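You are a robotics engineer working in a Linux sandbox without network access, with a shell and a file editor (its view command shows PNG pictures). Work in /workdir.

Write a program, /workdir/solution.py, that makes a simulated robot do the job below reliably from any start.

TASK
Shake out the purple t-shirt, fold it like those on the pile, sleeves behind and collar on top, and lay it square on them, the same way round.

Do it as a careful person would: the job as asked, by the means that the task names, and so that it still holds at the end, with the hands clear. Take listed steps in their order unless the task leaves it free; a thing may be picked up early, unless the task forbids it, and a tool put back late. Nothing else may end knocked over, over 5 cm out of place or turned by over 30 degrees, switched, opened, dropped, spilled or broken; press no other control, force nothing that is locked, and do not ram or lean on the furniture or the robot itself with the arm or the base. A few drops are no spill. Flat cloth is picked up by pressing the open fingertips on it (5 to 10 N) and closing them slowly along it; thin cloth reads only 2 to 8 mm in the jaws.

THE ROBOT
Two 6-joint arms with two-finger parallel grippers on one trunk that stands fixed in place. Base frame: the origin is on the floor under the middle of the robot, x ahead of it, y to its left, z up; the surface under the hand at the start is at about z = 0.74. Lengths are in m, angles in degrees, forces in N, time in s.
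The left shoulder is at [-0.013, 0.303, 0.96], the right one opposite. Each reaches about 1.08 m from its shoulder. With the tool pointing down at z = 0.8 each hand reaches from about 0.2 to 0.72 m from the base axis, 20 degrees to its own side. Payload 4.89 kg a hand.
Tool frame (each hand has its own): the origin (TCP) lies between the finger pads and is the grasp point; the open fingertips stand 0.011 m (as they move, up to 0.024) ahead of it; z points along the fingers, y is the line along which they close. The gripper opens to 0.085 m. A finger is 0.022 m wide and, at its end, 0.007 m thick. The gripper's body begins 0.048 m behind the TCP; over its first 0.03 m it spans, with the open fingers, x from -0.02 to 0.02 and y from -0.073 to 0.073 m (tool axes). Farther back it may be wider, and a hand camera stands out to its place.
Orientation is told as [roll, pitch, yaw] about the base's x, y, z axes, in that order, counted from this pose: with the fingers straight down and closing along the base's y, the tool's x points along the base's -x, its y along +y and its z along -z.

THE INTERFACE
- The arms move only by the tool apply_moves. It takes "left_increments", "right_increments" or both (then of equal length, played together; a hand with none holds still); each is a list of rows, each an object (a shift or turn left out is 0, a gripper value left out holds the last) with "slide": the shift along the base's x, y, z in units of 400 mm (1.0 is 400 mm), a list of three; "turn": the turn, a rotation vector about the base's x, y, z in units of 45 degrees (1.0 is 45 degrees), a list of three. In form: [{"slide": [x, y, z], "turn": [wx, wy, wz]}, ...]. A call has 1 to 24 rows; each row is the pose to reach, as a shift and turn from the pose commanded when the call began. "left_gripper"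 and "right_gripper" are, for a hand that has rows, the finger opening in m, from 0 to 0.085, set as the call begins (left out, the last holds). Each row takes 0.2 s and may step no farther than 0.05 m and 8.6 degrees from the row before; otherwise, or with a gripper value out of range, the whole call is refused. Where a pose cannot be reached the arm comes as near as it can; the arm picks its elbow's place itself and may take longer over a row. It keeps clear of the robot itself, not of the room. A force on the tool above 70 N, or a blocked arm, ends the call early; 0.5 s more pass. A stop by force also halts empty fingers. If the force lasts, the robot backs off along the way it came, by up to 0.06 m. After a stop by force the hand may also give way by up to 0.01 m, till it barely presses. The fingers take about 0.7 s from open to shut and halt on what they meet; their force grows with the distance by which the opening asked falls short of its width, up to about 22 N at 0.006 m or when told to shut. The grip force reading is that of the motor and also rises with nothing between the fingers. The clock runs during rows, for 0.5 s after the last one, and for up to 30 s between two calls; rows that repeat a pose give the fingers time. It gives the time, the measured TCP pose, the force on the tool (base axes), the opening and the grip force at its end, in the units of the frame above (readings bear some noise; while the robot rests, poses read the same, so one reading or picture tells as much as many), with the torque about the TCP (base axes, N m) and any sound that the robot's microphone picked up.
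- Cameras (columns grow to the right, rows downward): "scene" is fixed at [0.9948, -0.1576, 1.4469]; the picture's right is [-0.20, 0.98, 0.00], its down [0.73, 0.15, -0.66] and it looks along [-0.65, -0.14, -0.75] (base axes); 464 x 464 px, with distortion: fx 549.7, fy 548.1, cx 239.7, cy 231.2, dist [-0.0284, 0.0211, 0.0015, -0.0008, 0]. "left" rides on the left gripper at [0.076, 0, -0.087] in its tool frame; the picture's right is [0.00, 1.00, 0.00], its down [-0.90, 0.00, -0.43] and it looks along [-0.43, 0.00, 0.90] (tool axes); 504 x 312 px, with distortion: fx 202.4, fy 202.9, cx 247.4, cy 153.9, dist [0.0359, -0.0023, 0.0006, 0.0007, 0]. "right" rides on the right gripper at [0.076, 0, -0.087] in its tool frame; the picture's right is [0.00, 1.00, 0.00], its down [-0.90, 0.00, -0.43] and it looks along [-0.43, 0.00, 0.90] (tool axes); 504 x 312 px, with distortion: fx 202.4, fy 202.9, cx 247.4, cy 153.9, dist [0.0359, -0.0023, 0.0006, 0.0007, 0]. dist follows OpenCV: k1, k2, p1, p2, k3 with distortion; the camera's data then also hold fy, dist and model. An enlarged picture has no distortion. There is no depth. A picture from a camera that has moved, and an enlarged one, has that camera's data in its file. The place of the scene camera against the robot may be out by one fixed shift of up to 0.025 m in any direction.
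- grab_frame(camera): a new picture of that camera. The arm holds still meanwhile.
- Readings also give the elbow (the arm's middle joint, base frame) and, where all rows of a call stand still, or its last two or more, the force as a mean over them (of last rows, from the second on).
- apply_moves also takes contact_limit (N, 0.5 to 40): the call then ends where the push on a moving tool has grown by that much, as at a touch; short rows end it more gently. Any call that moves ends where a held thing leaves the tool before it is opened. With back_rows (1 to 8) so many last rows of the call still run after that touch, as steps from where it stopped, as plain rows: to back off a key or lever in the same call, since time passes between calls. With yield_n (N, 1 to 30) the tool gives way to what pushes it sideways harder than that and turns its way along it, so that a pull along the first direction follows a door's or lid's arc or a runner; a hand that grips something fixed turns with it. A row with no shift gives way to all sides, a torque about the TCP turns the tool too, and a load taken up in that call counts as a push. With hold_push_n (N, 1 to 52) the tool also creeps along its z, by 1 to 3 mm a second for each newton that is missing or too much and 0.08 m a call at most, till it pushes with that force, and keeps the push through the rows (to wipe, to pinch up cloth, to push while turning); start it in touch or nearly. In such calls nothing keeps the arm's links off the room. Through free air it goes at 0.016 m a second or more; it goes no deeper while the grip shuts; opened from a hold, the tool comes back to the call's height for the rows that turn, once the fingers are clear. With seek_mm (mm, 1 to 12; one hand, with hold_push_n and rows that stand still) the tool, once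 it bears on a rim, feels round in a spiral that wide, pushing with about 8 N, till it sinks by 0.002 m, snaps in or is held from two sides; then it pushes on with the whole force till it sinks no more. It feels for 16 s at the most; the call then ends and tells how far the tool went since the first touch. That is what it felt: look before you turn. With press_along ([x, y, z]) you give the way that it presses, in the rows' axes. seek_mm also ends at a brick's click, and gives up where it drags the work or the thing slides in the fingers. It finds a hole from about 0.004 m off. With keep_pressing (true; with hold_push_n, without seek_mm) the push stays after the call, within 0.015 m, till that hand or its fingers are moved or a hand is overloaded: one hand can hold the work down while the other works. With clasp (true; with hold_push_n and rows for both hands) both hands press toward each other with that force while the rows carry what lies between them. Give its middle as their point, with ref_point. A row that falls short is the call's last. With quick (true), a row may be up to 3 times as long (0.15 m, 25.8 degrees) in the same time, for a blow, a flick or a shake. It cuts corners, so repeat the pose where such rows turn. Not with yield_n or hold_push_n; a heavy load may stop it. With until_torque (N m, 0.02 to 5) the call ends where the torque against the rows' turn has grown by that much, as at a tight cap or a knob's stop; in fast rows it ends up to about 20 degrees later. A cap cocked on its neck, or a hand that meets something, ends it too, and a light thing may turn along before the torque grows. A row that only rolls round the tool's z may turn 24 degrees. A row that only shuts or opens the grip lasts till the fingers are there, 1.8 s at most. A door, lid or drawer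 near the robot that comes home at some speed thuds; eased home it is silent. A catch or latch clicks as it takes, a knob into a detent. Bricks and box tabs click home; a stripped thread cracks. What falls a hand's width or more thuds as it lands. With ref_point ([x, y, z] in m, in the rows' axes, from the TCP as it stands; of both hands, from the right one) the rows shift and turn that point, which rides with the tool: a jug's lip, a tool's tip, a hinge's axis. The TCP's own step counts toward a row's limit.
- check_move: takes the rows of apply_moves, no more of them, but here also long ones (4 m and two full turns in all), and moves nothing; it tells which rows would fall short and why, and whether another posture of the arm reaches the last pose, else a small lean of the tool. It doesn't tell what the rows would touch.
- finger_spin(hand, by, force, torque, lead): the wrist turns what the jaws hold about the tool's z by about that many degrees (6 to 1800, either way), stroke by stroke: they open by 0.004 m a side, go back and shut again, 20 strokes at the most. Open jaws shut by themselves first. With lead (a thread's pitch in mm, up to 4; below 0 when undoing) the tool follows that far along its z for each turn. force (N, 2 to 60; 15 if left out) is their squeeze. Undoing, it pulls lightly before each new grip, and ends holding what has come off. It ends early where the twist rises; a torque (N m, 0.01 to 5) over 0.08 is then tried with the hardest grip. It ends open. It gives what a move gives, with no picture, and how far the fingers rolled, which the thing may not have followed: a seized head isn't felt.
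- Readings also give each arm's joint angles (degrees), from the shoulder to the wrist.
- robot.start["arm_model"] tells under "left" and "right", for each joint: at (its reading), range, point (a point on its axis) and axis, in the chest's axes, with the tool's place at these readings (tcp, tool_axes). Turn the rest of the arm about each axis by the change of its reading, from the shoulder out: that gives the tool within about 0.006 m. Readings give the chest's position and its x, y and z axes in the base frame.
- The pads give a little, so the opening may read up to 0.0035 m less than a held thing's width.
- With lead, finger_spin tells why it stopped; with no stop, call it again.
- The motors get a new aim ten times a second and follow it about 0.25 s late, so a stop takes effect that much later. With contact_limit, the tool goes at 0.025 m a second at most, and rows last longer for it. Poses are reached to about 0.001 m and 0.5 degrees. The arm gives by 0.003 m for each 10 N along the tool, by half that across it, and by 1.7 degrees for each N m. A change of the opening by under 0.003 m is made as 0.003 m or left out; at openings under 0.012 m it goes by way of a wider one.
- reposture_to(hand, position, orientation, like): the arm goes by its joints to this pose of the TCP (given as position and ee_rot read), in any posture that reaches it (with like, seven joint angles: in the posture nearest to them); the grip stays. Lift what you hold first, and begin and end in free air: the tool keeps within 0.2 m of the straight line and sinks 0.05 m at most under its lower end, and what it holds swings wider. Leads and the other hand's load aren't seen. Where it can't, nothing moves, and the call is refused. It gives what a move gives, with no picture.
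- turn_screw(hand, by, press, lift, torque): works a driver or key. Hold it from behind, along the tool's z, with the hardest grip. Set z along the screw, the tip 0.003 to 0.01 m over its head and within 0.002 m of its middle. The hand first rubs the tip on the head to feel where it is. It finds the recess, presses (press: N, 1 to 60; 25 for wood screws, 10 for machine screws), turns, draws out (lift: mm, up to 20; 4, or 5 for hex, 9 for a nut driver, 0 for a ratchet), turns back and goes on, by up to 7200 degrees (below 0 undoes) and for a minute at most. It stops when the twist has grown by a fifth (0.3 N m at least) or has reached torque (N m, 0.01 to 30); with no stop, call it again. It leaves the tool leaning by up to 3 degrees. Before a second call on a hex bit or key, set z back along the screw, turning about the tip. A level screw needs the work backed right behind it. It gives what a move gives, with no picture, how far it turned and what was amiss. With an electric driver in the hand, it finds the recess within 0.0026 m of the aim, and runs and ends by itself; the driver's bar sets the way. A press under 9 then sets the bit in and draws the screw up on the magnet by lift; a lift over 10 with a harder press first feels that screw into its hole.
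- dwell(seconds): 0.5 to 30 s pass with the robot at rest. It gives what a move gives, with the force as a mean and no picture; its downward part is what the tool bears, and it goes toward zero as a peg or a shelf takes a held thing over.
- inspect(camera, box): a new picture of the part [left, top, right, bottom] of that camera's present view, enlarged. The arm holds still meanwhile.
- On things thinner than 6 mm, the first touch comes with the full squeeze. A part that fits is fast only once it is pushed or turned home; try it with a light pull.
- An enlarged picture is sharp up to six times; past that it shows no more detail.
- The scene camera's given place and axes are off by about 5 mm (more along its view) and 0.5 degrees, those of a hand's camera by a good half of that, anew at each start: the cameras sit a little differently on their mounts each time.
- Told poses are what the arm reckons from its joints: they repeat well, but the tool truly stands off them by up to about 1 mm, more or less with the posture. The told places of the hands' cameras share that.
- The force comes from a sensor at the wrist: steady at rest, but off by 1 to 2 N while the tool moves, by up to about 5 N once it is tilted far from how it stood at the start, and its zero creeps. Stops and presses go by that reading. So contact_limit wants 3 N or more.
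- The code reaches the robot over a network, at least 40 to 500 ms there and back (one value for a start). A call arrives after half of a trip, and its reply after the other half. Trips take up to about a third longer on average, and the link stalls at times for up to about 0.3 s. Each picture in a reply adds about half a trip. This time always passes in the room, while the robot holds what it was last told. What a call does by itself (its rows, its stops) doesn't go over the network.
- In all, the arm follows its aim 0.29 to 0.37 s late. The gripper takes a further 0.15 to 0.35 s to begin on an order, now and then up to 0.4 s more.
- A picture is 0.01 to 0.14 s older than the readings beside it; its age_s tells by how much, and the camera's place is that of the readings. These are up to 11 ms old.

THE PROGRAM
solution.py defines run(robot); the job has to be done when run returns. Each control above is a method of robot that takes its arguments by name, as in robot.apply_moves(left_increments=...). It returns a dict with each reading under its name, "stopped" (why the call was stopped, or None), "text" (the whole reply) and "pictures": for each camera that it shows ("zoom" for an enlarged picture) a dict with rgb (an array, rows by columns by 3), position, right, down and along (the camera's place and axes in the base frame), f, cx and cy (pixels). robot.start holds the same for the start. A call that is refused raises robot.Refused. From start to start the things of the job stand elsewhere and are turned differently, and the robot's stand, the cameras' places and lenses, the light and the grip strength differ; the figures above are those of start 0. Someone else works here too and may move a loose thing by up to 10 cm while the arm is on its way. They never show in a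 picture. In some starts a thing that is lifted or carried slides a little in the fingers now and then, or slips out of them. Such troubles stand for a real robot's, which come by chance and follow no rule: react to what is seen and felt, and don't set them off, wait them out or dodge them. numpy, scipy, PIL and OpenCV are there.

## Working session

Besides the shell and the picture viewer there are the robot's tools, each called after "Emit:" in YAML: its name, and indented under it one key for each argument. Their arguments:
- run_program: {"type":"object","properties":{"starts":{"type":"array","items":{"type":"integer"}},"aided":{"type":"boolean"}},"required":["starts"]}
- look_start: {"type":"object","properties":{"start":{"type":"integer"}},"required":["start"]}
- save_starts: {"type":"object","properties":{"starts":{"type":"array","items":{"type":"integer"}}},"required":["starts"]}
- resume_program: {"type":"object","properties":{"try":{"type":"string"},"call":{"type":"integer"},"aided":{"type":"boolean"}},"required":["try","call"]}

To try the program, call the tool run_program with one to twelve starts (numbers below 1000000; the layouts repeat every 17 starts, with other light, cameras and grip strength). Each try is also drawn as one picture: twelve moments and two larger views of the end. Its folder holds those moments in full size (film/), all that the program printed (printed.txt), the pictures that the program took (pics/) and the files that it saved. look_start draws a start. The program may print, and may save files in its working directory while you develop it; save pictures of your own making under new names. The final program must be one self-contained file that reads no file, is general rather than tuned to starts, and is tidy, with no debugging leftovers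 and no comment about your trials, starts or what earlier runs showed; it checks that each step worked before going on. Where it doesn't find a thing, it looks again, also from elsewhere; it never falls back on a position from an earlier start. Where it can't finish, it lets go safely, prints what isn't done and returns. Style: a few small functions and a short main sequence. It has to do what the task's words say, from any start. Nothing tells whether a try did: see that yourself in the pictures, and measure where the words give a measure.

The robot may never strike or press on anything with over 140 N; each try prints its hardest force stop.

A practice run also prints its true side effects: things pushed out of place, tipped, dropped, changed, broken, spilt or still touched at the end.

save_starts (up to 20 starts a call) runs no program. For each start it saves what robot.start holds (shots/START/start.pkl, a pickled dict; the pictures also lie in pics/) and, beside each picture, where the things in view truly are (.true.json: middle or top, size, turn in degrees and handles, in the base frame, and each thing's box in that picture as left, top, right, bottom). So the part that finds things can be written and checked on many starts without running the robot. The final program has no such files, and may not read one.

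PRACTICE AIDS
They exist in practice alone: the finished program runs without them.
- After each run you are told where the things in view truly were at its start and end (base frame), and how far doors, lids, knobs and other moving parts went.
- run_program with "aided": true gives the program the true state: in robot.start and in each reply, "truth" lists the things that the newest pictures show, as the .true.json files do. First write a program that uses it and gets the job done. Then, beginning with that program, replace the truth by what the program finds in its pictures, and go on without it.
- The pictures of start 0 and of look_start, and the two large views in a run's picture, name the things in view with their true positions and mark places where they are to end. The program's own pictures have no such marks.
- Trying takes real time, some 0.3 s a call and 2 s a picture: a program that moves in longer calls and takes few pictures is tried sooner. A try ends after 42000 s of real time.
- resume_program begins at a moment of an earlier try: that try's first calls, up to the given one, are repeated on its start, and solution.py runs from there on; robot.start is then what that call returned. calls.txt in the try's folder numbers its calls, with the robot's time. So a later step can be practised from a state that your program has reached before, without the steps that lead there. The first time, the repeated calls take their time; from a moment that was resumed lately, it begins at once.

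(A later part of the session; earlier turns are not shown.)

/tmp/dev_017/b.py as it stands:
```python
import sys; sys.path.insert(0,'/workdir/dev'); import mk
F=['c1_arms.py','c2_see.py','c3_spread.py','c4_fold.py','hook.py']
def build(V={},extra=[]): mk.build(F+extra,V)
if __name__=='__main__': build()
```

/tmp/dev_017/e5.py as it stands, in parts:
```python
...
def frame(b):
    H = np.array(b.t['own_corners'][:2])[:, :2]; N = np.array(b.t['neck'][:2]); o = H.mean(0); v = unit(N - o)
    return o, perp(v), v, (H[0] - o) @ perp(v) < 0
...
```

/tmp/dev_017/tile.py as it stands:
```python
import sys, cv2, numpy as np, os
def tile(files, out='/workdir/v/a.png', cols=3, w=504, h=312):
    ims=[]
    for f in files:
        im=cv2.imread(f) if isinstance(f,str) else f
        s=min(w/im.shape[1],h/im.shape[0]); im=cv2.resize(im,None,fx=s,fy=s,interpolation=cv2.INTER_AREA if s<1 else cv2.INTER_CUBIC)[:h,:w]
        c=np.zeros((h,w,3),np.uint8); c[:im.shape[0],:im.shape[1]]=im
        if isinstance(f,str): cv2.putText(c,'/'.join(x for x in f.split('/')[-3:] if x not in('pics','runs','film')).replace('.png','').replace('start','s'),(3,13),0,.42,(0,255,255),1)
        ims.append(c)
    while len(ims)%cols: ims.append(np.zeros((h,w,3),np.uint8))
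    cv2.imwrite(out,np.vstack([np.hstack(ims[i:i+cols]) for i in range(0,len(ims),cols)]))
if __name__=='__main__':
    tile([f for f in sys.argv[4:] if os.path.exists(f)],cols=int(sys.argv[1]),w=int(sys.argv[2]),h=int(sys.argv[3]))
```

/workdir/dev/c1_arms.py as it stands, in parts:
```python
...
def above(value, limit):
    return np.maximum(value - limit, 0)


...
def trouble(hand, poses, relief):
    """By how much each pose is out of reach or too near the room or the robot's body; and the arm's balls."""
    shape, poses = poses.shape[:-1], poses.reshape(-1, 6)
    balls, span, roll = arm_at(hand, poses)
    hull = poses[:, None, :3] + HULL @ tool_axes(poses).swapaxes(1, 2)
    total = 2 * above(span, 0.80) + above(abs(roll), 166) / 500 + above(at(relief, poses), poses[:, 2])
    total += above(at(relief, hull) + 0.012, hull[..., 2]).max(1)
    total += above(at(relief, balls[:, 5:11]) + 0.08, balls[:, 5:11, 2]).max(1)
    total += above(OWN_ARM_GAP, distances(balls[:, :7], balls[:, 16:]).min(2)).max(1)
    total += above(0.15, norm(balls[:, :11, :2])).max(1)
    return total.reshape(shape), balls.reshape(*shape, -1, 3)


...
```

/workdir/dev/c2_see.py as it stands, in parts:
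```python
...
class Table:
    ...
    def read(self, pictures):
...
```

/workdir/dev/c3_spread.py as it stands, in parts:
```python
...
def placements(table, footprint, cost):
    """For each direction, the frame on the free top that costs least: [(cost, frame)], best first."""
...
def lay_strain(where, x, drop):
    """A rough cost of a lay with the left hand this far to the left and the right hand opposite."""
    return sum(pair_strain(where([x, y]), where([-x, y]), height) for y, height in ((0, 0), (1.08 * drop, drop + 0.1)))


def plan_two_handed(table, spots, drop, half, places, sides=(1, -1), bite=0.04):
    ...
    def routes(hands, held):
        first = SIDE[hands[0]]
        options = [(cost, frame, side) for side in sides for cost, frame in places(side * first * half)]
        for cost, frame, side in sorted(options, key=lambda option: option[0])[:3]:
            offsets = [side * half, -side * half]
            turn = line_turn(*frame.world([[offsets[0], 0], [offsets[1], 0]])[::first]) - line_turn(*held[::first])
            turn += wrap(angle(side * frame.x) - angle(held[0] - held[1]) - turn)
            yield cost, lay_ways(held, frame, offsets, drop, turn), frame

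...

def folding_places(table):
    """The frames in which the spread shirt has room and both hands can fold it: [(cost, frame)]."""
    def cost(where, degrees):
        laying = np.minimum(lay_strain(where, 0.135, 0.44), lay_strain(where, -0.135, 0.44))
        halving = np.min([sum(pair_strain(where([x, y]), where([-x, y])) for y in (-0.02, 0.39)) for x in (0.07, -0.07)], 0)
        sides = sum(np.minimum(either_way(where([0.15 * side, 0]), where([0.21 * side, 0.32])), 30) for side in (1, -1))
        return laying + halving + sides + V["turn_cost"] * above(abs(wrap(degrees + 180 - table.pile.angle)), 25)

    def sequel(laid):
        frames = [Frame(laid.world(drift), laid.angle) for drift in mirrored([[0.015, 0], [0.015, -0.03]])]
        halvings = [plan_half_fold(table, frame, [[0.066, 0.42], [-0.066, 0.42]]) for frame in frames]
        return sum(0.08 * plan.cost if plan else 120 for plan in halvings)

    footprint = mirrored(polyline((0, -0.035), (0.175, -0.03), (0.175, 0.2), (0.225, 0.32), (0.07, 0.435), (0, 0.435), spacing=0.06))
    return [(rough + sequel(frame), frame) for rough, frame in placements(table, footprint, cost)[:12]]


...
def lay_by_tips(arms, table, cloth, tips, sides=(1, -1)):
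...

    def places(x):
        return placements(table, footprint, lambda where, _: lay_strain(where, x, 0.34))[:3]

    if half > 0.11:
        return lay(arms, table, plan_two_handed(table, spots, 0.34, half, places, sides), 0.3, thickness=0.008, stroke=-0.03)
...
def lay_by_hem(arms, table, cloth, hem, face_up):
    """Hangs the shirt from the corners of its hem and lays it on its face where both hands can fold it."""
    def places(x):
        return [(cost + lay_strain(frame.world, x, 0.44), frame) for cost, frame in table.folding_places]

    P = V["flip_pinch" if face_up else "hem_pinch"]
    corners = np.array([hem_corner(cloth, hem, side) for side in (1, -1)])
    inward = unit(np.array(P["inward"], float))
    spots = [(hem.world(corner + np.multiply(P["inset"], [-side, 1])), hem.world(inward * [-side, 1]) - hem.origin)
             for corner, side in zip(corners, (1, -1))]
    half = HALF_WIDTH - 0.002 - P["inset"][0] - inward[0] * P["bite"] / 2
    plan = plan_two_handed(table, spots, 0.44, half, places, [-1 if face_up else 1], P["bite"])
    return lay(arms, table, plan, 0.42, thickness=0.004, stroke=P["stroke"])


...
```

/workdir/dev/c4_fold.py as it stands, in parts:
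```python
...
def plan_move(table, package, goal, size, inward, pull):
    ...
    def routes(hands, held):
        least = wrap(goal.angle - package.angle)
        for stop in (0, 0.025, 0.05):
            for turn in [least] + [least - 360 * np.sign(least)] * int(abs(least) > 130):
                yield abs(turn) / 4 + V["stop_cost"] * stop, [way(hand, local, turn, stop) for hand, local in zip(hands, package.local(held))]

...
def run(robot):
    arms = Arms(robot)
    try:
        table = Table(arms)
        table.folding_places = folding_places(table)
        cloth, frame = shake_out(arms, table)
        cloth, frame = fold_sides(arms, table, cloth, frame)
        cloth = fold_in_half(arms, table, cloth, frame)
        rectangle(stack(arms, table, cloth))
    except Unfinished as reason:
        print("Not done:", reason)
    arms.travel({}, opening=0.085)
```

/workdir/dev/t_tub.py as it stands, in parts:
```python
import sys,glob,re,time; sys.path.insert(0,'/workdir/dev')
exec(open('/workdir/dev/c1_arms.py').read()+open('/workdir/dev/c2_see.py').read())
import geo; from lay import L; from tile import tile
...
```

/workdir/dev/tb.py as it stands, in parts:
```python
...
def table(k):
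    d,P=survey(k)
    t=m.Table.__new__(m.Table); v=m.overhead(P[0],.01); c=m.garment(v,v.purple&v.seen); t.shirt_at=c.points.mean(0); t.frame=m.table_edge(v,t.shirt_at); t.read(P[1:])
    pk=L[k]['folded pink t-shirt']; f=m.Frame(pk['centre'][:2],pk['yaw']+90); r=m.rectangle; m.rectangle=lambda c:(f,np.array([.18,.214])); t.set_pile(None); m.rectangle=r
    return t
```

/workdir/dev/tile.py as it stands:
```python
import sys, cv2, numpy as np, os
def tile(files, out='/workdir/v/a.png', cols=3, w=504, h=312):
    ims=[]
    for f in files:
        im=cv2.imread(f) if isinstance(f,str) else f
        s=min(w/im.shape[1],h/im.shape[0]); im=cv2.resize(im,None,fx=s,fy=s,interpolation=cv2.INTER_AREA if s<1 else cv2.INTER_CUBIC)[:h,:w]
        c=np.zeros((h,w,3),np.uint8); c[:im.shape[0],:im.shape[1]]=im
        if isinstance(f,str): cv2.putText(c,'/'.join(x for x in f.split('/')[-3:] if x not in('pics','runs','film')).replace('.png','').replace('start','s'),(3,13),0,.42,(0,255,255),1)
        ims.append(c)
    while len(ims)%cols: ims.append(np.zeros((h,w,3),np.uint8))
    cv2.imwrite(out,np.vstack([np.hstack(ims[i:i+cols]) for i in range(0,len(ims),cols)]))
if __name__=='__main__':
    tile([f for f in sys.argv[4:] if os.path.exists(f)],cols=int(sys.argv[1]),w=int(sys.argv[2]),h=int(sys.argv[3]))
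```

View /workdir/v/a.png

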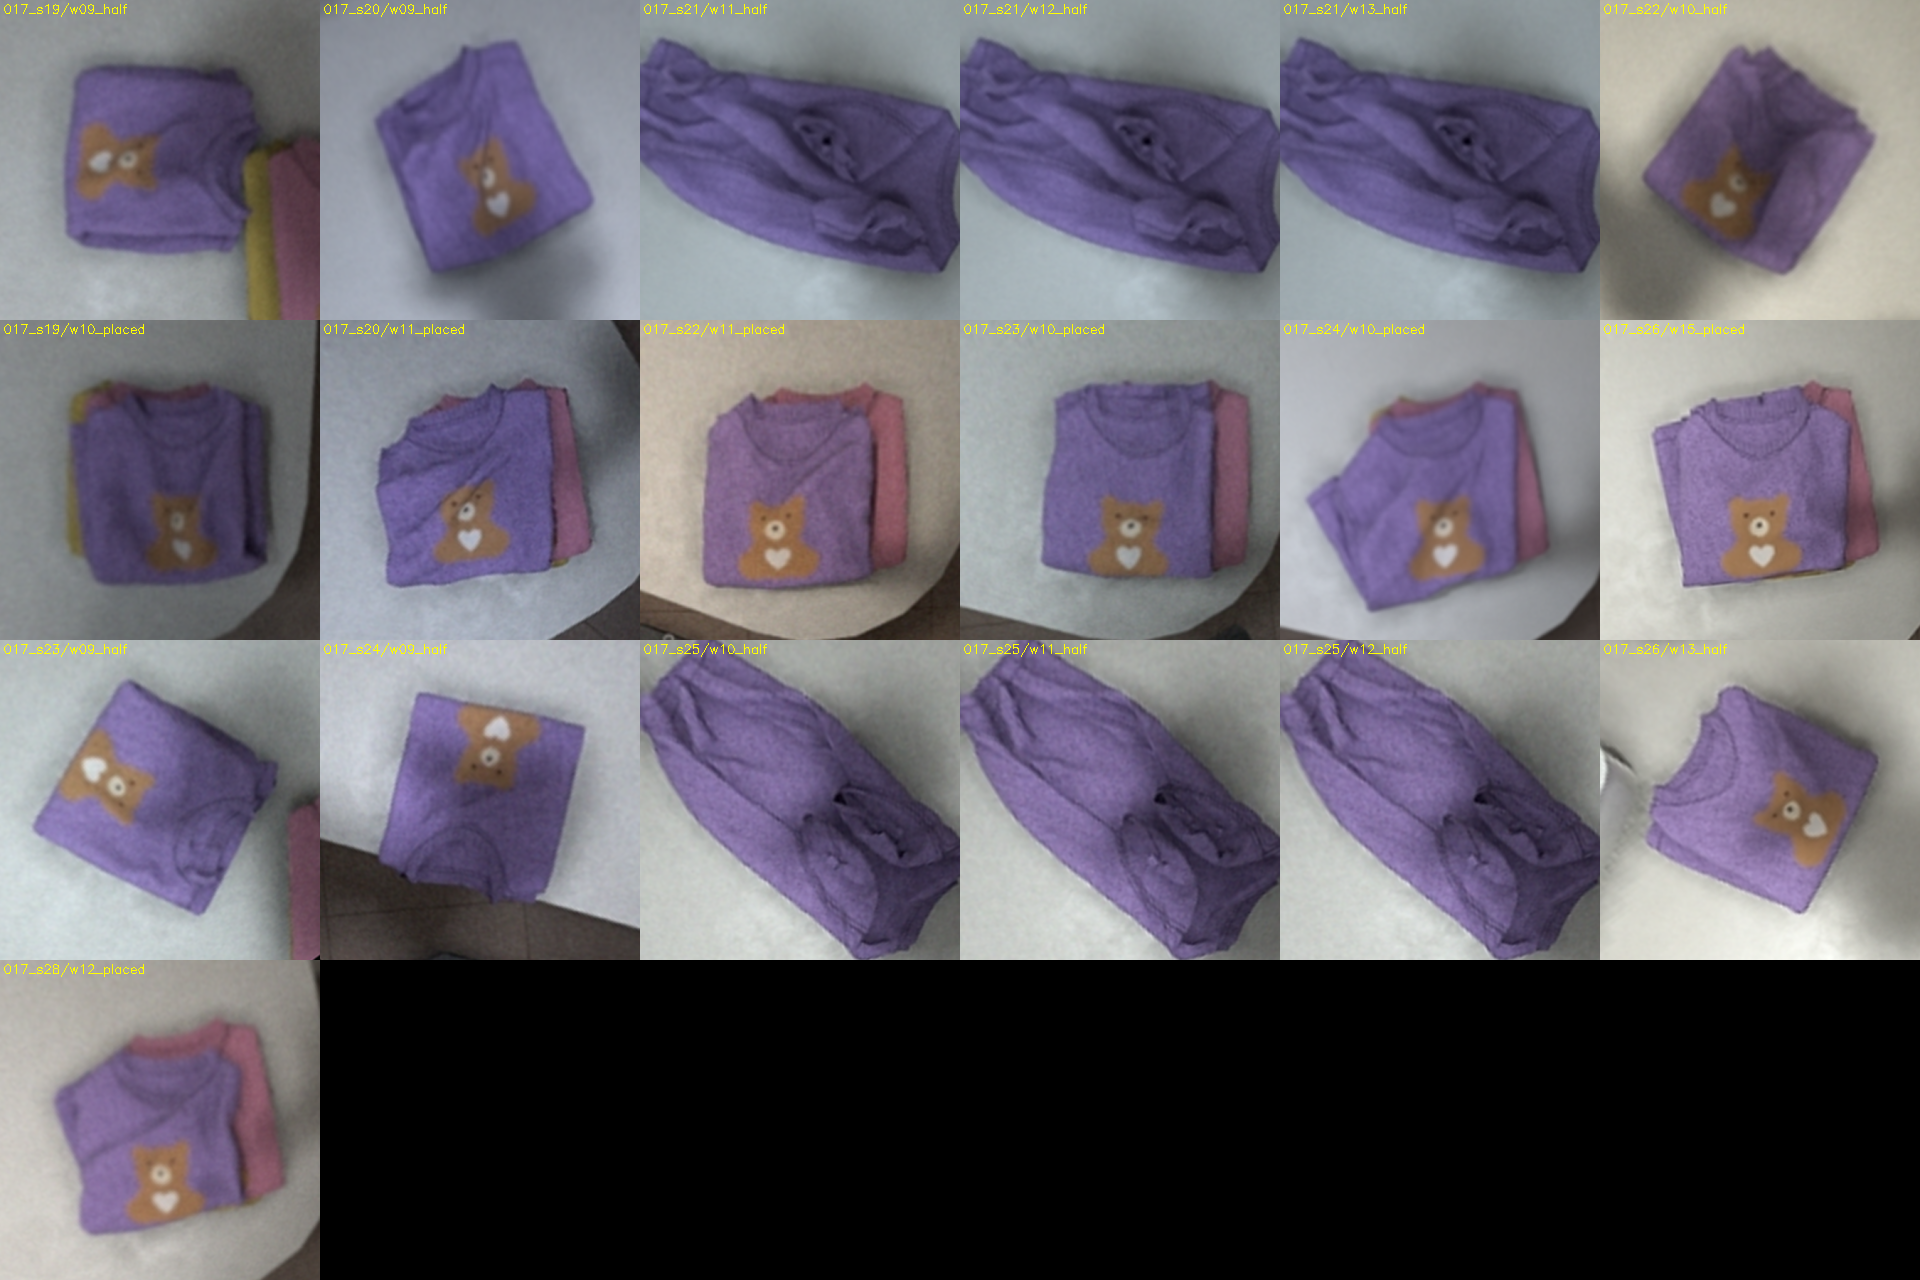

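```bash
cd /workdir; python3 - <<'EOF'
s=open('dev/c1_arms.py').read()
s=s.replace("total = 2 * above(span, 0.80) +","total = above(span, 0.80) +")
open('dev/c1_arms.py','w').write(s)
s=open('dev/c4_fold.py').read()
s=s.replace("(0, 0.025, 0.05):","(0, 0.025, 0.045, 0.065):").replace("table.folding_places = folding_places(table)","table.folding_places = {side: folding_places(table, side) for side in (1, -1)}")
open('dev/c4_fold.py','w').write(s)
s=open('dev/c3_spread.py').read()
s=s.replace('''def folding_places(table):
    """The frames in which the spread shirt has room and both hands can fold it: [(cost, frame)]."""''','''def folding_places(table, side):
    """Where the shirt can be laid, with the left hand on this side of it, and then folded: [(cost, frame)]."""''')
s=s.replace('''        laying = np.minimum(lay_strain(where, 0.135, 0.44), lay_strain(where, -0.135, 0.44))
''','''        laying = lay_strain(where, 0.135 * side, 0.44)
''').replace("placements(table, footprint, cost)[:12]]","placements(table, footprint, cost)[:6]]")
s=s.replace('''    def places(x):
        return [(cost + lay_strain(frame.world, x, 0.44), frame) for cost, frame in table.folding_places]

''','').replace('0.44, half, places, [-1 if face_up','0.44, half, lambda x: table.folding_places[np.sign(x)], [-1 if face_up').replace("key=lambda option: option[0])[:3]:\n            offsets","key=lambda option: option[0]):\n            offsets")
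open('dev/c3_spread.py','w').write(s)
EOF
python3 dev/b.py; time bash dev/mocks.sh 0 1 3 4 5 8 12 2>&1 | grep -v ^clock
```

```text
[]
0 lay 90 [-0.23  0.24] side (rl, 186) side (r, 5) side (r, 3) half (lr, 192) placed (rl, 627, 76, [38, 60]) clock 197.9
0 lay -100 [0.15 0.28] side (lr, 138) side (r, 5) side (r, 2) half (rl, 348) staged (rl, 135, -95, [30, 38]) placed (rl, 606, -4, [37, 54]) clock 253.4
1 lay 0 [-0.07  0.07] side (rl, 9) side (rl, 11) half (lr, 64) placed (rl, 228, 150, [33, 16]) clock 191.2
1 lay 150 [-0.16  0.45] side (rl, 9) side (l, 5) side (l, 30) half (rl, 113) placed (rl, 81, 3, [37, 16]) clock 210.3
3 lay 0 [-0.11  0.02] side (lr, 52) side (rl, 11) half (lr, 62) staged (rl, 228, 152, [33, 16]) placed (rl, 248, 3, [37, 37]) clock 226.0
3 lay 160 [-0.15  0.47] side (rl, 41) side (l, 25) side (l, 65) half (rl, 182) placed (rl, 130, -6, [37, 27]) clock 219.2
4 lay 90 [-0.23  0.22] side (rl, 136) side (r, 5) side (r, 3) half (lr, 235) placed (rl, 1550, 100, [33, 64]) clock 210.6
4 lay -110 [0.16 0.27] side (lr, 133) side (r, 5) side (r, 2) half (rl, 228) staged (rl, 95, -59, [33, 40]) placed (rl, 1555, -1, [37, 60]) clock 262.6
5 lay -60 [0.14 0.19] side (lr, 12) side (lr, 65) half (lr, 123) placed (lr, 133, -101, [15, 38]) clock 180.9
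5 lay 160 [-0.16  0.46] side (rl, 7) side (rl, 98) half (rl, 69) placed (rl, 265, 38, [37, 27]) clock 200.5
8 lay 80 [-0.22  0.18] side (rl, 97) side (r, 5) side (r, 37) half (lr, 183) staged (lr, 174, 123, [33, 16]) placed (rl, 645, 2, [37, 52]) clock 225.0
8 lay -90 [0.19 0.25] side (lr, 29) side (r, 5) side (r, 2) half (rl, 342) staged (rl, 73, -69, [30, 30]) placed (rl, 665, 4, [37, 52]) clock 253.3
12 lay 100 [-0.22  0.3 ] side (rl, 105) side (r, 7) side (r, 3) half (lr, 138) placed (rl, 595, 105, [38, 45]) clock 206.5
12 lay -110 [0.14 0.31] side (lr, 126) side (r, 5) side (r, 2) half (rl, 293) staged (rl, 55, -47, [31, 37]) placed (rl, 560, -3, [30, 47]) clock 252.2
real	2m14.721s
user	4m17.391s
sys	0m6.635s
```

Emit:
save_starts:
  starts: [34,36,37,38,39,41,42,43,44,45,46,47,48,49,50,51,53,54,55,56]

```text
shots/34: start.pkl, pics/000_scene.true.json, pics/000_right.true.json, pics/000_left.true.json
shots/36: start.pkl, pics/000_scene.true.json, pics/000_right.true.json, pics/000_left.true.json
shots/37: start.pkl, pics/000_scene.true.json, pics/000_right.true.json, pics/000_left.true.json
shots/38: start.pkl, pics/000_scene.true.json, pics/000_right.true.json, pics/000_left.true.json
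shots/39: start.pkl, pics/000_scene.true.json, pics/000_right.true.json, pics/000_left.true.json
shots/41: start.pkl, pics/000_scene.true.json, pics/000_right.true.json, pics/000_left.true.json
shots/42: start.pkl, pics/000_scene.true.json, pics/000_right.true.json, pics/000_left.true.json
shots/43: start.pkl, pics/000_scene.true.json, pics/000_right.true.json, pics/000_left.true.json
shots/44: start.pkl, pics/000_scene.true.json, pics/000_right.true.json, pics/000_left.true.json
shots/45: start.pkl, pics/000_scene.true.json, pics/000_right.true.json, pics/000_left.true.json
shots/46: start.pkl, pics/000_scene.true.json, pics/000_right.true.json, pics/000_left.true.json
shots/47: start.pkl, pics/000_scene.true.json, pics/000_right.true.json, pics/000_left.true.json
shots/48: start.pkl, pics/000_scene.true.json, pics/000_right.true.json, pics/000_left.true.json
shots/49: start.pkl, pics/000_scene.true.json, pics/000_right.true.json, pics/000_left.true.json
shots/50: start.pkl, pics/000_scene.true.json, pics/000_right.true.json, pics/000_left.true.json
shots/51: start.pkl, pics/000_scene.true.json, pics/000_right.true.json, pics/000_left.true.json
shots/53: start.pkl, pics/000_scene.true.json, pics/000_right.true.json, pics/000_left.true.json
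shots/54: start.pkl, pics/000_scene.true.json, pics/000_right.true.json, pics/000_left.true.json
shots/55: start.pkl, pics/000_scene.true.json, pics/000_right.true.json, pics/000_left.true.json
shots/56: start.pkl, pics/000_scene.true.json, pics/000_right.true.json, pics/000_left.true.json
```

```bash
cd /workdir; cat > /tmp/b18.py <<'EOF'
import sys; sys.path.insert(0,'/workdir/dev'); import b
PART=[(0.24, 0.12), (0.16, 0.125), (0.11, 0.16), (0.068, 0.163), (0.04, 0.115), (0.015, 0.084), (0, 0.067)]
FULL=[(0.22,0.228),(0.16,0.228),(0.15,0.205),(0.10,0.18),(0.05,0.135),(0.02,0.097),(0,0.067)]
P=dict(edges=[([1,0],PART)],slow_from=9); F=dict(edges=[([1,0],FULL)],slow_from=8); E=dict(edges=[([0,1],FULL),([1,0],FULL)],slow_from=8)
T=dict(profile=(1.05,0.78,0.44,0.16,0)); H=dict(flip="hem")
b_=dict(hem_lean=0,side_stroke=.035); c_=dict(hem_lean=35,side_stroke=.01,hem_z=.02); d_=dict(side_stroke=0,hem_lean=20,sleeve_lean=40)
h1=dict(half_top=.12,half_travel=.405); h2=dict(half_top=.18,half_travel=.395)
V={34:{**P,**T},46:{**F,**H,**b_},205:{**E,**H,**T,**c_,**h1},44:{**P,**d_,**h2},30:{**F,**T,**c_},32:{**E,**b_,**h2},
33:{**P,**H,**b_,**h1},38:{**F,**T,**d_},42:{**P,**H,**T,**c_,**h2},74:{**F,**h1},37:{**P,**T,**H},41:{**F,**d_,**h2}}
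for v in V.values(): v['cap']=420
b.build(V)
EOF
python3 /tmp/b18.py
```

```text
[34, 46, 205, 44, 30, 32, 33, 38, 42, 74, 37, 41]
```

Emit:
run_program:
  starts: [34,46,205,44,30,32,33,38,42,74,37,41]
  aided: true

```text
start 34: the program ran to its end; ended at 357 s after 143 calls; force stops 0; side effects: none; picture: runs/019_start34/film.png
truly, at the start (base frame, m): purple t-shirt middle [0.731, -0.352, 0.775], its own corners (two of the hem, then the upper outer ends) [[0.767, -0.326, 0.741], [0.746, -0.375, 0.742], [0.656, -0.44, 0.741], [0.718, -0.283, 0.741]], the middle of its top edge [0.71, -0.372, 0.796], 18% lying open; folded pink t-shirt middle [0.453, -0.656, 0.771], turned -153.0 degrees; folded yellow t-shirt middle [0.45, -0.659, 0.75], turned -154.0 degrees
truly, at the end (base frame, m): purple t-shirt middle [0.469, -0.629, 0.791], its own corners (two of the hem, then the upper outer ends) [[0.581, -0.657, 0.769], [0.447, -0.766, 0.79], [0.414, -0.641, 0.787], [0.524, -0.572, 0.77]], the middle of its top edge [0.507, -0.735, 0.785], 29% lying open; folded pink t-shirt middle [0.449, -0.658, 0.771], turned -153.0 degrees; folded yellow t-shirt middle [0.446, -0.66, 0.75], turned -154.0 degrees

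start 46: the program ran to its end; ended at 391 s after 150 calls; force stops 0; side effects: none; picture: runs/019_start46/film.png
truly, at the start (base frame, m): purple t-shirt middle [0.731, -0.281, 0.775], its own corners (two of the hem, then the upper outer ends) [[0.767, -0.255, 0.741], [0.746, -0.305, 0.742], [0.656, -0.37, 0.741], [0.718, -0.212, 0.741]], the middle of its top edge [0.71, -0.302, 0.796], 18% lying open; folded pink t-shirt middle [0.477, -0.58, 0.771], turned -113.0 degrees; folded yellow t-shirt middle [0.476, -0.586, 0.75], turned -114.0 degrees
truly, at the end (base frame, m): purple t-shirt middle [0.47, -0.551, 0.782], its own corners (two of the hem, then the upper outer ends) [[0.594, -0.481, 0.742], [0.542, -0.656, 0.787], [0.507, -0.622, 0.787], [0.481, -0.425, 0.741]], the middle of its top edge [0.578, -0.591, 0.783], 35% lying open; folded pink t-shirt middle [0.475, -0.585, 0.771], turned -107.0 degrees; folded yellow t-shirt middle [0.475, -0.587, 0.75], turned -113.0 degrees

start 205: the program ran to its end; ended at 376 s after 139 calls; force stops 0; side effects: none; picture: runs/019_start205/film.png
truly, at the start (base frame, m): purple t-shirt middle [0.669, 0.165, 0.772], its own corners (two of the hem, then the upper outer ends) [[0.59, 0.159, 0.741], [0.662, 0.168, 0.741], [0.718, 0.066, 0.741], [0.614, 0.241, 0.741]], the middle of its top edge [0.753, 0.141, 0.745], 20% lying open; folded pink t-shirt middle [0.685, -0.235, 0.771], turned -121.0 degrees; folded yellow t-shirt middle [0.682, -0.236, 0.75], turned -122.0 degrees; washing tub middle [0.624, 0.552, 0.782], turned -97.0 degrees
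truly, at the end (base frame, m): purple t-shirt middle [0.692, -0.246, 0.798], its own corners (two of the hem, then the upper outer ends) [[0.803, -0.193, 0.785], [0.728, -0.292, 0.792], [0.679, -0.335, 0.787], [0.718, -0.27, 0.786]], the middle of its top edge [0.79, -0.296, 0.764], 28% lying open; washing tub middle [0.624, 0.552, 0.782], turned -97.0 degrees; folded pink t-shirt middle [0.685, -0.235, 0.771], turned -121.0 degrees; folded yellow t-shirt middle [0.682, -0.236, 0.75], turned -122.0 degrees

start 44: the program ran to its end; ended at 378 s after 159 calls; force stops 0; side effects: none; picture: runs/019_start44/film.png
truly, at the start (base frame, m): purple t-shirt middle [0.719, 0.215, 0.772], its own corners (two of the hem, then the upper outer ends) [[0.64, 0.209, 0.741], [0.712, 0.218, 0.741], [0.768, 0.116, 0.741], [0.664, 0.291, 0.741]], the middle of its top edge [0.803, 0.191, 0.745], 20% lying open; folded pink t-shirt middle [0.748, -0.168, 0.771], turned -75.0 degrees; folded yellow t-shirt middle [0.753, -0.167, 0.75], turned -76.0 degrees; washing tub middle [0.735, 0.61, 0.782], turned -99.0 degrees
truly, at the end (base frame, m): purple t-shirt middle [0.726, -0.147, 0.79], its own corners (two of the hem, then the upper outer ends) [[0.795, -0.074, 0.786], [0.819, -0.193, 0.792], [0.698, -0.259, 0.805], [0.734, -0.084, 0.784]], the middle of its top edge [0.843, -0.11, 0.783], 29% lying open

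start 30: the program ran to its end; ended at 428 s after 161 calls; force stops 1, the hardest at 164 N; side effects: none; picture: runs/019_start30/film.png
truly, at the start (base frame, m): purple t-shirt middle [0.696, -0.321, 0.772], its own corners (two of the hem, then the upper outer ends) [[0.636, -0.269, 0.741], [0.693, -0.314, 0.741], [0.661, -0.425, 0.741], [0.711, -0.228, 0.741]], the middle of its top edge [0.739, -0.397, 0.745], 20% lying open; folded pink t-shirt middle [0.454, -0.589, 0.771], turned -115.0 degrees; folded yellow t-shirt middle [0.456, -0.593, 0.75], turned -116.0 degrees
truly, at the end (base frame, m): purple t-shirt middle [0.701, -0.384, 0.747], its own corners (two of the hem, then the upper outer ends) [[0.624, -0.619, 0.746], [0.496, -0.474, 0.758], [0.756, -0.259, 0.764], [0.828, -0.452, 0.741]], the middle of its top edge [0.832, -0.24, 0.742], 68% lying open; folded pink t-shirt middle [0.454, -0.589, 0.771], turned -115.0 degrees; folded yellow t-shirt middle [0.456, -0.593, 0.75], turned -116.0 degrees
Not done: cap

start 32: the program ran to its end; ended at 413 s after 161 calls; force stops 0; side effects: none; picture: runs/019_start32/film.png
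truly, at the start (base frame, m): purple t-shirt middle [0.616, 0.142, 0.775], its own corners (two of the hem, then the upper outer ends) [[0.609, 0.098, 0.741], [0.589, 0.148, 0.742], [0.607, 0.257, 0.741], [0.674, 0.102, 0.741]], the middle of its top edge [0.617, 0.171, 0.796], 19% lying open; folded pink t-shirt middle [0.621, -0.225, 0.771], turned -115.0 degrees; folded yellow t-shirt middle [0.62, -0.225, 0.75], turned -116.0 degrees; washing tub middle [0.586, 0.518, 0.782], turned -91.0 degrees
truly, at the end (base frame, m): purple t-shirt middle [0.634, -0.233, 0.796], its own corners (two of the hem, then the upper outer ends) [[0.726, -0.235, 0.785], [0.686, -0.294, 0.792], [0.648, -0.295, 0.791], [0.693, -0.214, 0.8]], the middle of its top edge [0.736, -0.268, 0.777], 28% lying open; washing tub middle [0.586, 0.518, 0.782], turned -91.0 degrees; folded pink t-shirt middle [0.621, -0.225, 0.771], turned -115.0 degrees; folded yellow t-shirt middle [0.62, -0.225, 0.75], turned -116.0 degrees

start 33: the program ran to its end; ended at 280 s after 114 calls; force stops 0; side effects: none; picture: runs/019_start33/film.png
truly, at the start (base frame, m): purple t-shirt middle [0.713, -0.229, 0.775], its own corners (two of the hem, then the upper outer ends) [[0.677, -0.255, 0.741], [0.698, -0.206, 0.742], [0.788, -0.141, 0.741], [0.726, -0.298, 0.741]], the middle of its top edge [0.734, -0.208, 0.796], 19% lying open; folded pink t-shirt middle [0.463, -0.52, 0.771], turned -105.0 degrees; folded yellow t-shirt middle [0.461, -0.527, 0.75], turned -107.0 degrees
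truly, at the end (base frame, m): purple t-shirt middle [0.423, -0.483, 0.793], its own corners (two of the hem, then the upper outer ends) [[0.496, -0.416, 0.751], [0.466, -0.438, 0.784], [0.49, -0.498, 0.789], [0.426, -0.429, 0.805]], the middle of its top edge [0.541, -0.549, 0.783], 32% lying open; folded pink t-shirt middle [0.451, -0.533, 0.771], turned -107.0 degrees; folded yellow t-shirt middle [0.457, -0.531, 0.75], turned -107.0 degrees

start 38: the program ran to its end; ended at 369 s after 148 calls; force stops 0; side effects: none; picture: runs/019_start38/film.png
truly, at the start (base frame, m): purple t-shirt middle [0.696, -0.387, 0.775], its own corners (two of the hem, then the upper outer ends) [[0.732, -0.361, 0.741], [0.71, -0.411, 0.742], [0.621, -0.476, 0.741], [0.683, -0.318, 0.741]], the middle of its top edge [0.675, -0.408, 0.796], 18% lying open; folded pink t-shirt middle [0.442, -0.67, 0.771], turned -123.0 degrees; folded yellow t-shirt middle [0.447, -0.672, 0.75], turned -124.0 degrees
truly, at the end (base frame, m): purple t-shirt middle [0.446, -0.619, 0.779], its own corners (two of the hem, then the upper outer ends) [[0.555, -0.536, 0.742], [0.474, -0.712, 0.794], [0.476, -0.66, 0.787], [0.598, -0.474, 0.746]], the middle of its top edge [0.533, -0.702, 0.783], 43% lying open; folded pink t-shirt middle [0.442, -0.67, 0.771], turned -123.0 degrees; folded yellow t-shirt middle [0.447, -0.672, 0.75], turned -124.0 degrees

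start 42: the program ran to its end; ended at 354 s after 135 calls; force stops 0; side effects: none; picture: runs/019_start42/film.png
truly, at the start (base frame, m): purple t-shirt middle [0.677, -0.331, 0.772], its own corners (two of the hem, then the upper outer ends) [[0.738, -0.382, 0.741], [0.68, -0.338, 0.741], [0.713, -0.227, 0.741], [0.663, -0.423, 0.741]], the middle of its top edge [0.635, -0.254, 0.745], 20% lying open; folded pink t-shirt middle [0.412, -0.58, 0.771], turned -113.0 degrees; folded yellow t-shirt middle [0.412, -0.586, 0.75], turned -114.0 degrees
truly, at the end (base frame, m): purple t-shirt middle [0.385, -0.543, 0.794], its own corners (two of the hem, then the upper outer ends) [[0.446, -0.452, 0.765], [0.395, -0.484, 0.788], [0.437, -0.566, 0.789], [0.409, -0.454, 0.8]], the middle of its top edge [0.506, -0.613, 0.783], 33% lying open; folded pink t-shirt middle [0.412, -0.58, 0.771], turned -113.0 degrees; folded yellow t-shirt middle [0.412, -0.586, 0.75], turned -114.0 degrees

start 74: the program ran to its end; ended at 426 s after 150 calls; force stops 0; side effects: none; picture: runs/019_start74/film.png
truly, at the start (base frame, m): purple t-shirt middle [0.696, -0.25, 0.772], its own corners (two of the hem, then the upper outer ends) [[0.636, -0.199, 0.741], [0.693, -0.243, 0.741], [0.661, -0.354, 0.741], [0.711, -0.158, 0.741]], the middle of its top edge [0.739, -0.327, 0.745], 20% lying open; folded pink t-shirt middle [0.38, -0.522, 0.771], turned -121.0 degrees; folded yellow t-shirt middle [0.384, -0.524, 0.75], turned -122.0 degrees
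truly, at the end (base frame, m): purple t-shirt middle [0.832, -0.041, 0.786], its own corners (two of the hem, then the upper outer ends) [[0.806, 0.056, 0.778], [0.993, -0.05, 0.755], [0.957, -0.112, 0.75], [0.687, 0.009, 0.741]], the middle of its top edge [0.844, -0.07, 0.827], 20% lying open; folded pink t-shirt middle [0.38, -0.522, 0.771], turned -121.0 degrees; folded yellow t-shirt middle [0.384, -0.524, 0.75], turned -122.0 degrees
Not done: cap

start 37: the program ran to its end; ended at 255 s after 105 calls; force stops 0; side effects: none; picture: runs/019_start37/film.png
truly, at the start (base frame, m): purple t-shirt middle [0.716, 0.218, 0.775], its own corners (two of the hem, then the upper outer ends) [[0.723, 0.262, 0.741], [0.743, 0.212, 0.742], [0.726, 0.102, 0.741], [0.658, 0.258, 0.741]], the middle of its top edge [0.715, 0.188, 0.796], 18% lying open; folded pink t-shirt middle [0.706, -0.168, 0.771], turned -120.0 degrees; folded yellow t-shirt middle [0.704, -0.168, 0.75], turned -121.0 degrees; washing tub middle [0.711, 0.566, 0.782], turned -110.0 degrees
truly, at the end (base frame, m): purple t-shirt middle [0.66, -0.098, 0.779], its own corners (two of the hem, then the upper outer ends) [[0.556, -0.06, 0.744], [0.556, -0.012, 0.766], [0.754, -0.125, 0.792], [0.656, -0.012, 0.754]], the middle of its top edge [0.8, -0.182, 0.783], 35% lying open; washing tub middle [0.711, 0.566, 0.782], turned -110.0 degrees

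start 41: the program ran to its end; ended at 430 s after 169 calls; force stops 0; side effects: tee on the floor; picture: runs/019_start41/film.png
truly, at the start (base frame, m): purple t-shirt middle [0.666, 0.242, 0.775], its own corners (two of the hem, then the upper outer ends) [[0.659, 0.198, 0.741], [0.639, 0.248, 0.742], [0.657, 0.357, 0.741], [0.724, 0.202, 0.741]], the middle of its top edge [0.667, 0.271, 0.796], 19% lying open; folded pink t-shirt middle [0.668, -0.132, 0.771], turned -75.0 degrees; washing tub middle [0.638, 0.634, 0.782], turned -99.0 degrees; folded yellow t-shirt middle [0.673, -0.131, 0.75], turned -76.0 degrees
truly, at the end (base frame, m): purple t-shirt middle [0.403, 0.343, 0.015], its own corners (two of the hem, then the upper outer ends) [[0.394, 0.446, 0.002], [0.526, 0.427, 0.002], [0.504, 0.159, 0.013], [0.222, 0.354, 0.003]], the middle of its top edge [0.454, 0.353, 0.033], 39% lying open; washing tub middle [0.638, 0.634, 0.782], turned -99.0 degrees
Not done: cap
```

```bash
cd /workdir; python3 - <<'EOF'
import glob,sys; sys.path.insert(0,'dev')
from tile import *
fs=[]
for s in (34,46,205,44,32,33,38,42,37):
    d=f'runs/019_start{s}'; w=sorted(glob.glob(d+'/w*.png')); z=np.zeros((9,9,3),np.uint8)
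    h=[f for f in w if 'half' in f][-1:]; st=[f for f in w if 'staged' in f][-1:]
    fs+=(h or [z])+(st or [z])+[w[-1]]
tile(fs,cols=6,w=330,h=330)
EOF
for s in 34 46 205 44 30 32 33 38 42 74 37 41; do echo "$s: $(ls runs/019_start$s/v*.png | sed 's/.*_//;s/.png//' | tr '\n' ' ') | STOP $(grep -c STOP runs/019_start$s/log.txt) SHORT $(grep -c SHORT runs/019_start$s/log.txt) TF $(grep -c TRAVEL runs/019_start$s/log.txt) pinchF $(grep -c 'pinch False' runs/019_start$s/log.txt)"; done; grep -h "STOP\|FORCE" runs/019_start*/log.txt | cut -c1-190
```

```text
34:   draw tips hem tips hem side side side half staged placed  | STOP 4 SHORT 0 TF 1 pinchF 0
46:   draw tips hem hem hem hem side side side half staged placed  | STOP 0 SHORT 0 TF 0 pinchF 0
205:   draw tips tips hem hem hem side side half half half placed  | STOP 0 SHORT 0 TF 0 pinchF 2
44:   draw tips tips draw tips hem tips tips hem hem side side side half placed  | STOP 0 SHORT 0 TF 0 pinchF 0
30:   draw tips tips hem tips hem draw tips tips draw tips tips hem side  | STOP 1 SHORT 0 TF 0 pinchF 1
32:   draw tips tips draw tips tips hem hem side side half staged placed  | STOP 1 SHORT 1 TF 0 pinchF 0
33:   draw tips hem hem side side side half placed  | STOP 0 SHORT 0 TF 0 pinchF 0
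38:   draw tips hem tips hem side side side half half staged placed  | STOP 1 SHORT 1 TF 0 pinchF 1
42:   draw tips hem hem side side side half half staged placed  | STOP 0 SHORT 0 TF 0 pinchF 1
74:   draw tips hem hem hem tips tips tips draw tips tips  | STOP 0 SHORT 1 TF 0 pinchF 0
37:   draw tips tips hem side side half placed  | STOP 0 SHORT 0 TF 0 pinchF 0
41:   draw tips tips tips draw tips tips draw tips tips hem tips draw  | STOP 0 SHORT 1 TF 0 pinchF 0
 417.7    STOP 160 stopped in row 5 (right hand): the force on the tool passed its limit at 164 N (the readings are from after the stop); the commanded pose is now the m
  96.1    STOP 40 stopped in row 15 (right hand): the held thing left the tool; the commanded pose is now the measured one
 111.2    STOP 46 stopped in row 23 (left hand): the arm was blocked; the commanded pose is now the measured one
 116.8    STOP 47 stopped in row 4 (left hand): the arm was blocked (forearm on something outside); the commanded pose is now the measured one
 118.0    STOP 48 stopped in row 4 (left hand): the arm was blocked (forearm on something outside); the commanded pose is now the measured one
 119.3    STOP 49 stopped in row 4 (left hand): the arm was blocked; the commanded pose is now the measured one
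 361.6    STOP 145 stopped in row 11 (left hand): the arm was blocked (forearm on something outside); the commanded pose is now the measured one
```

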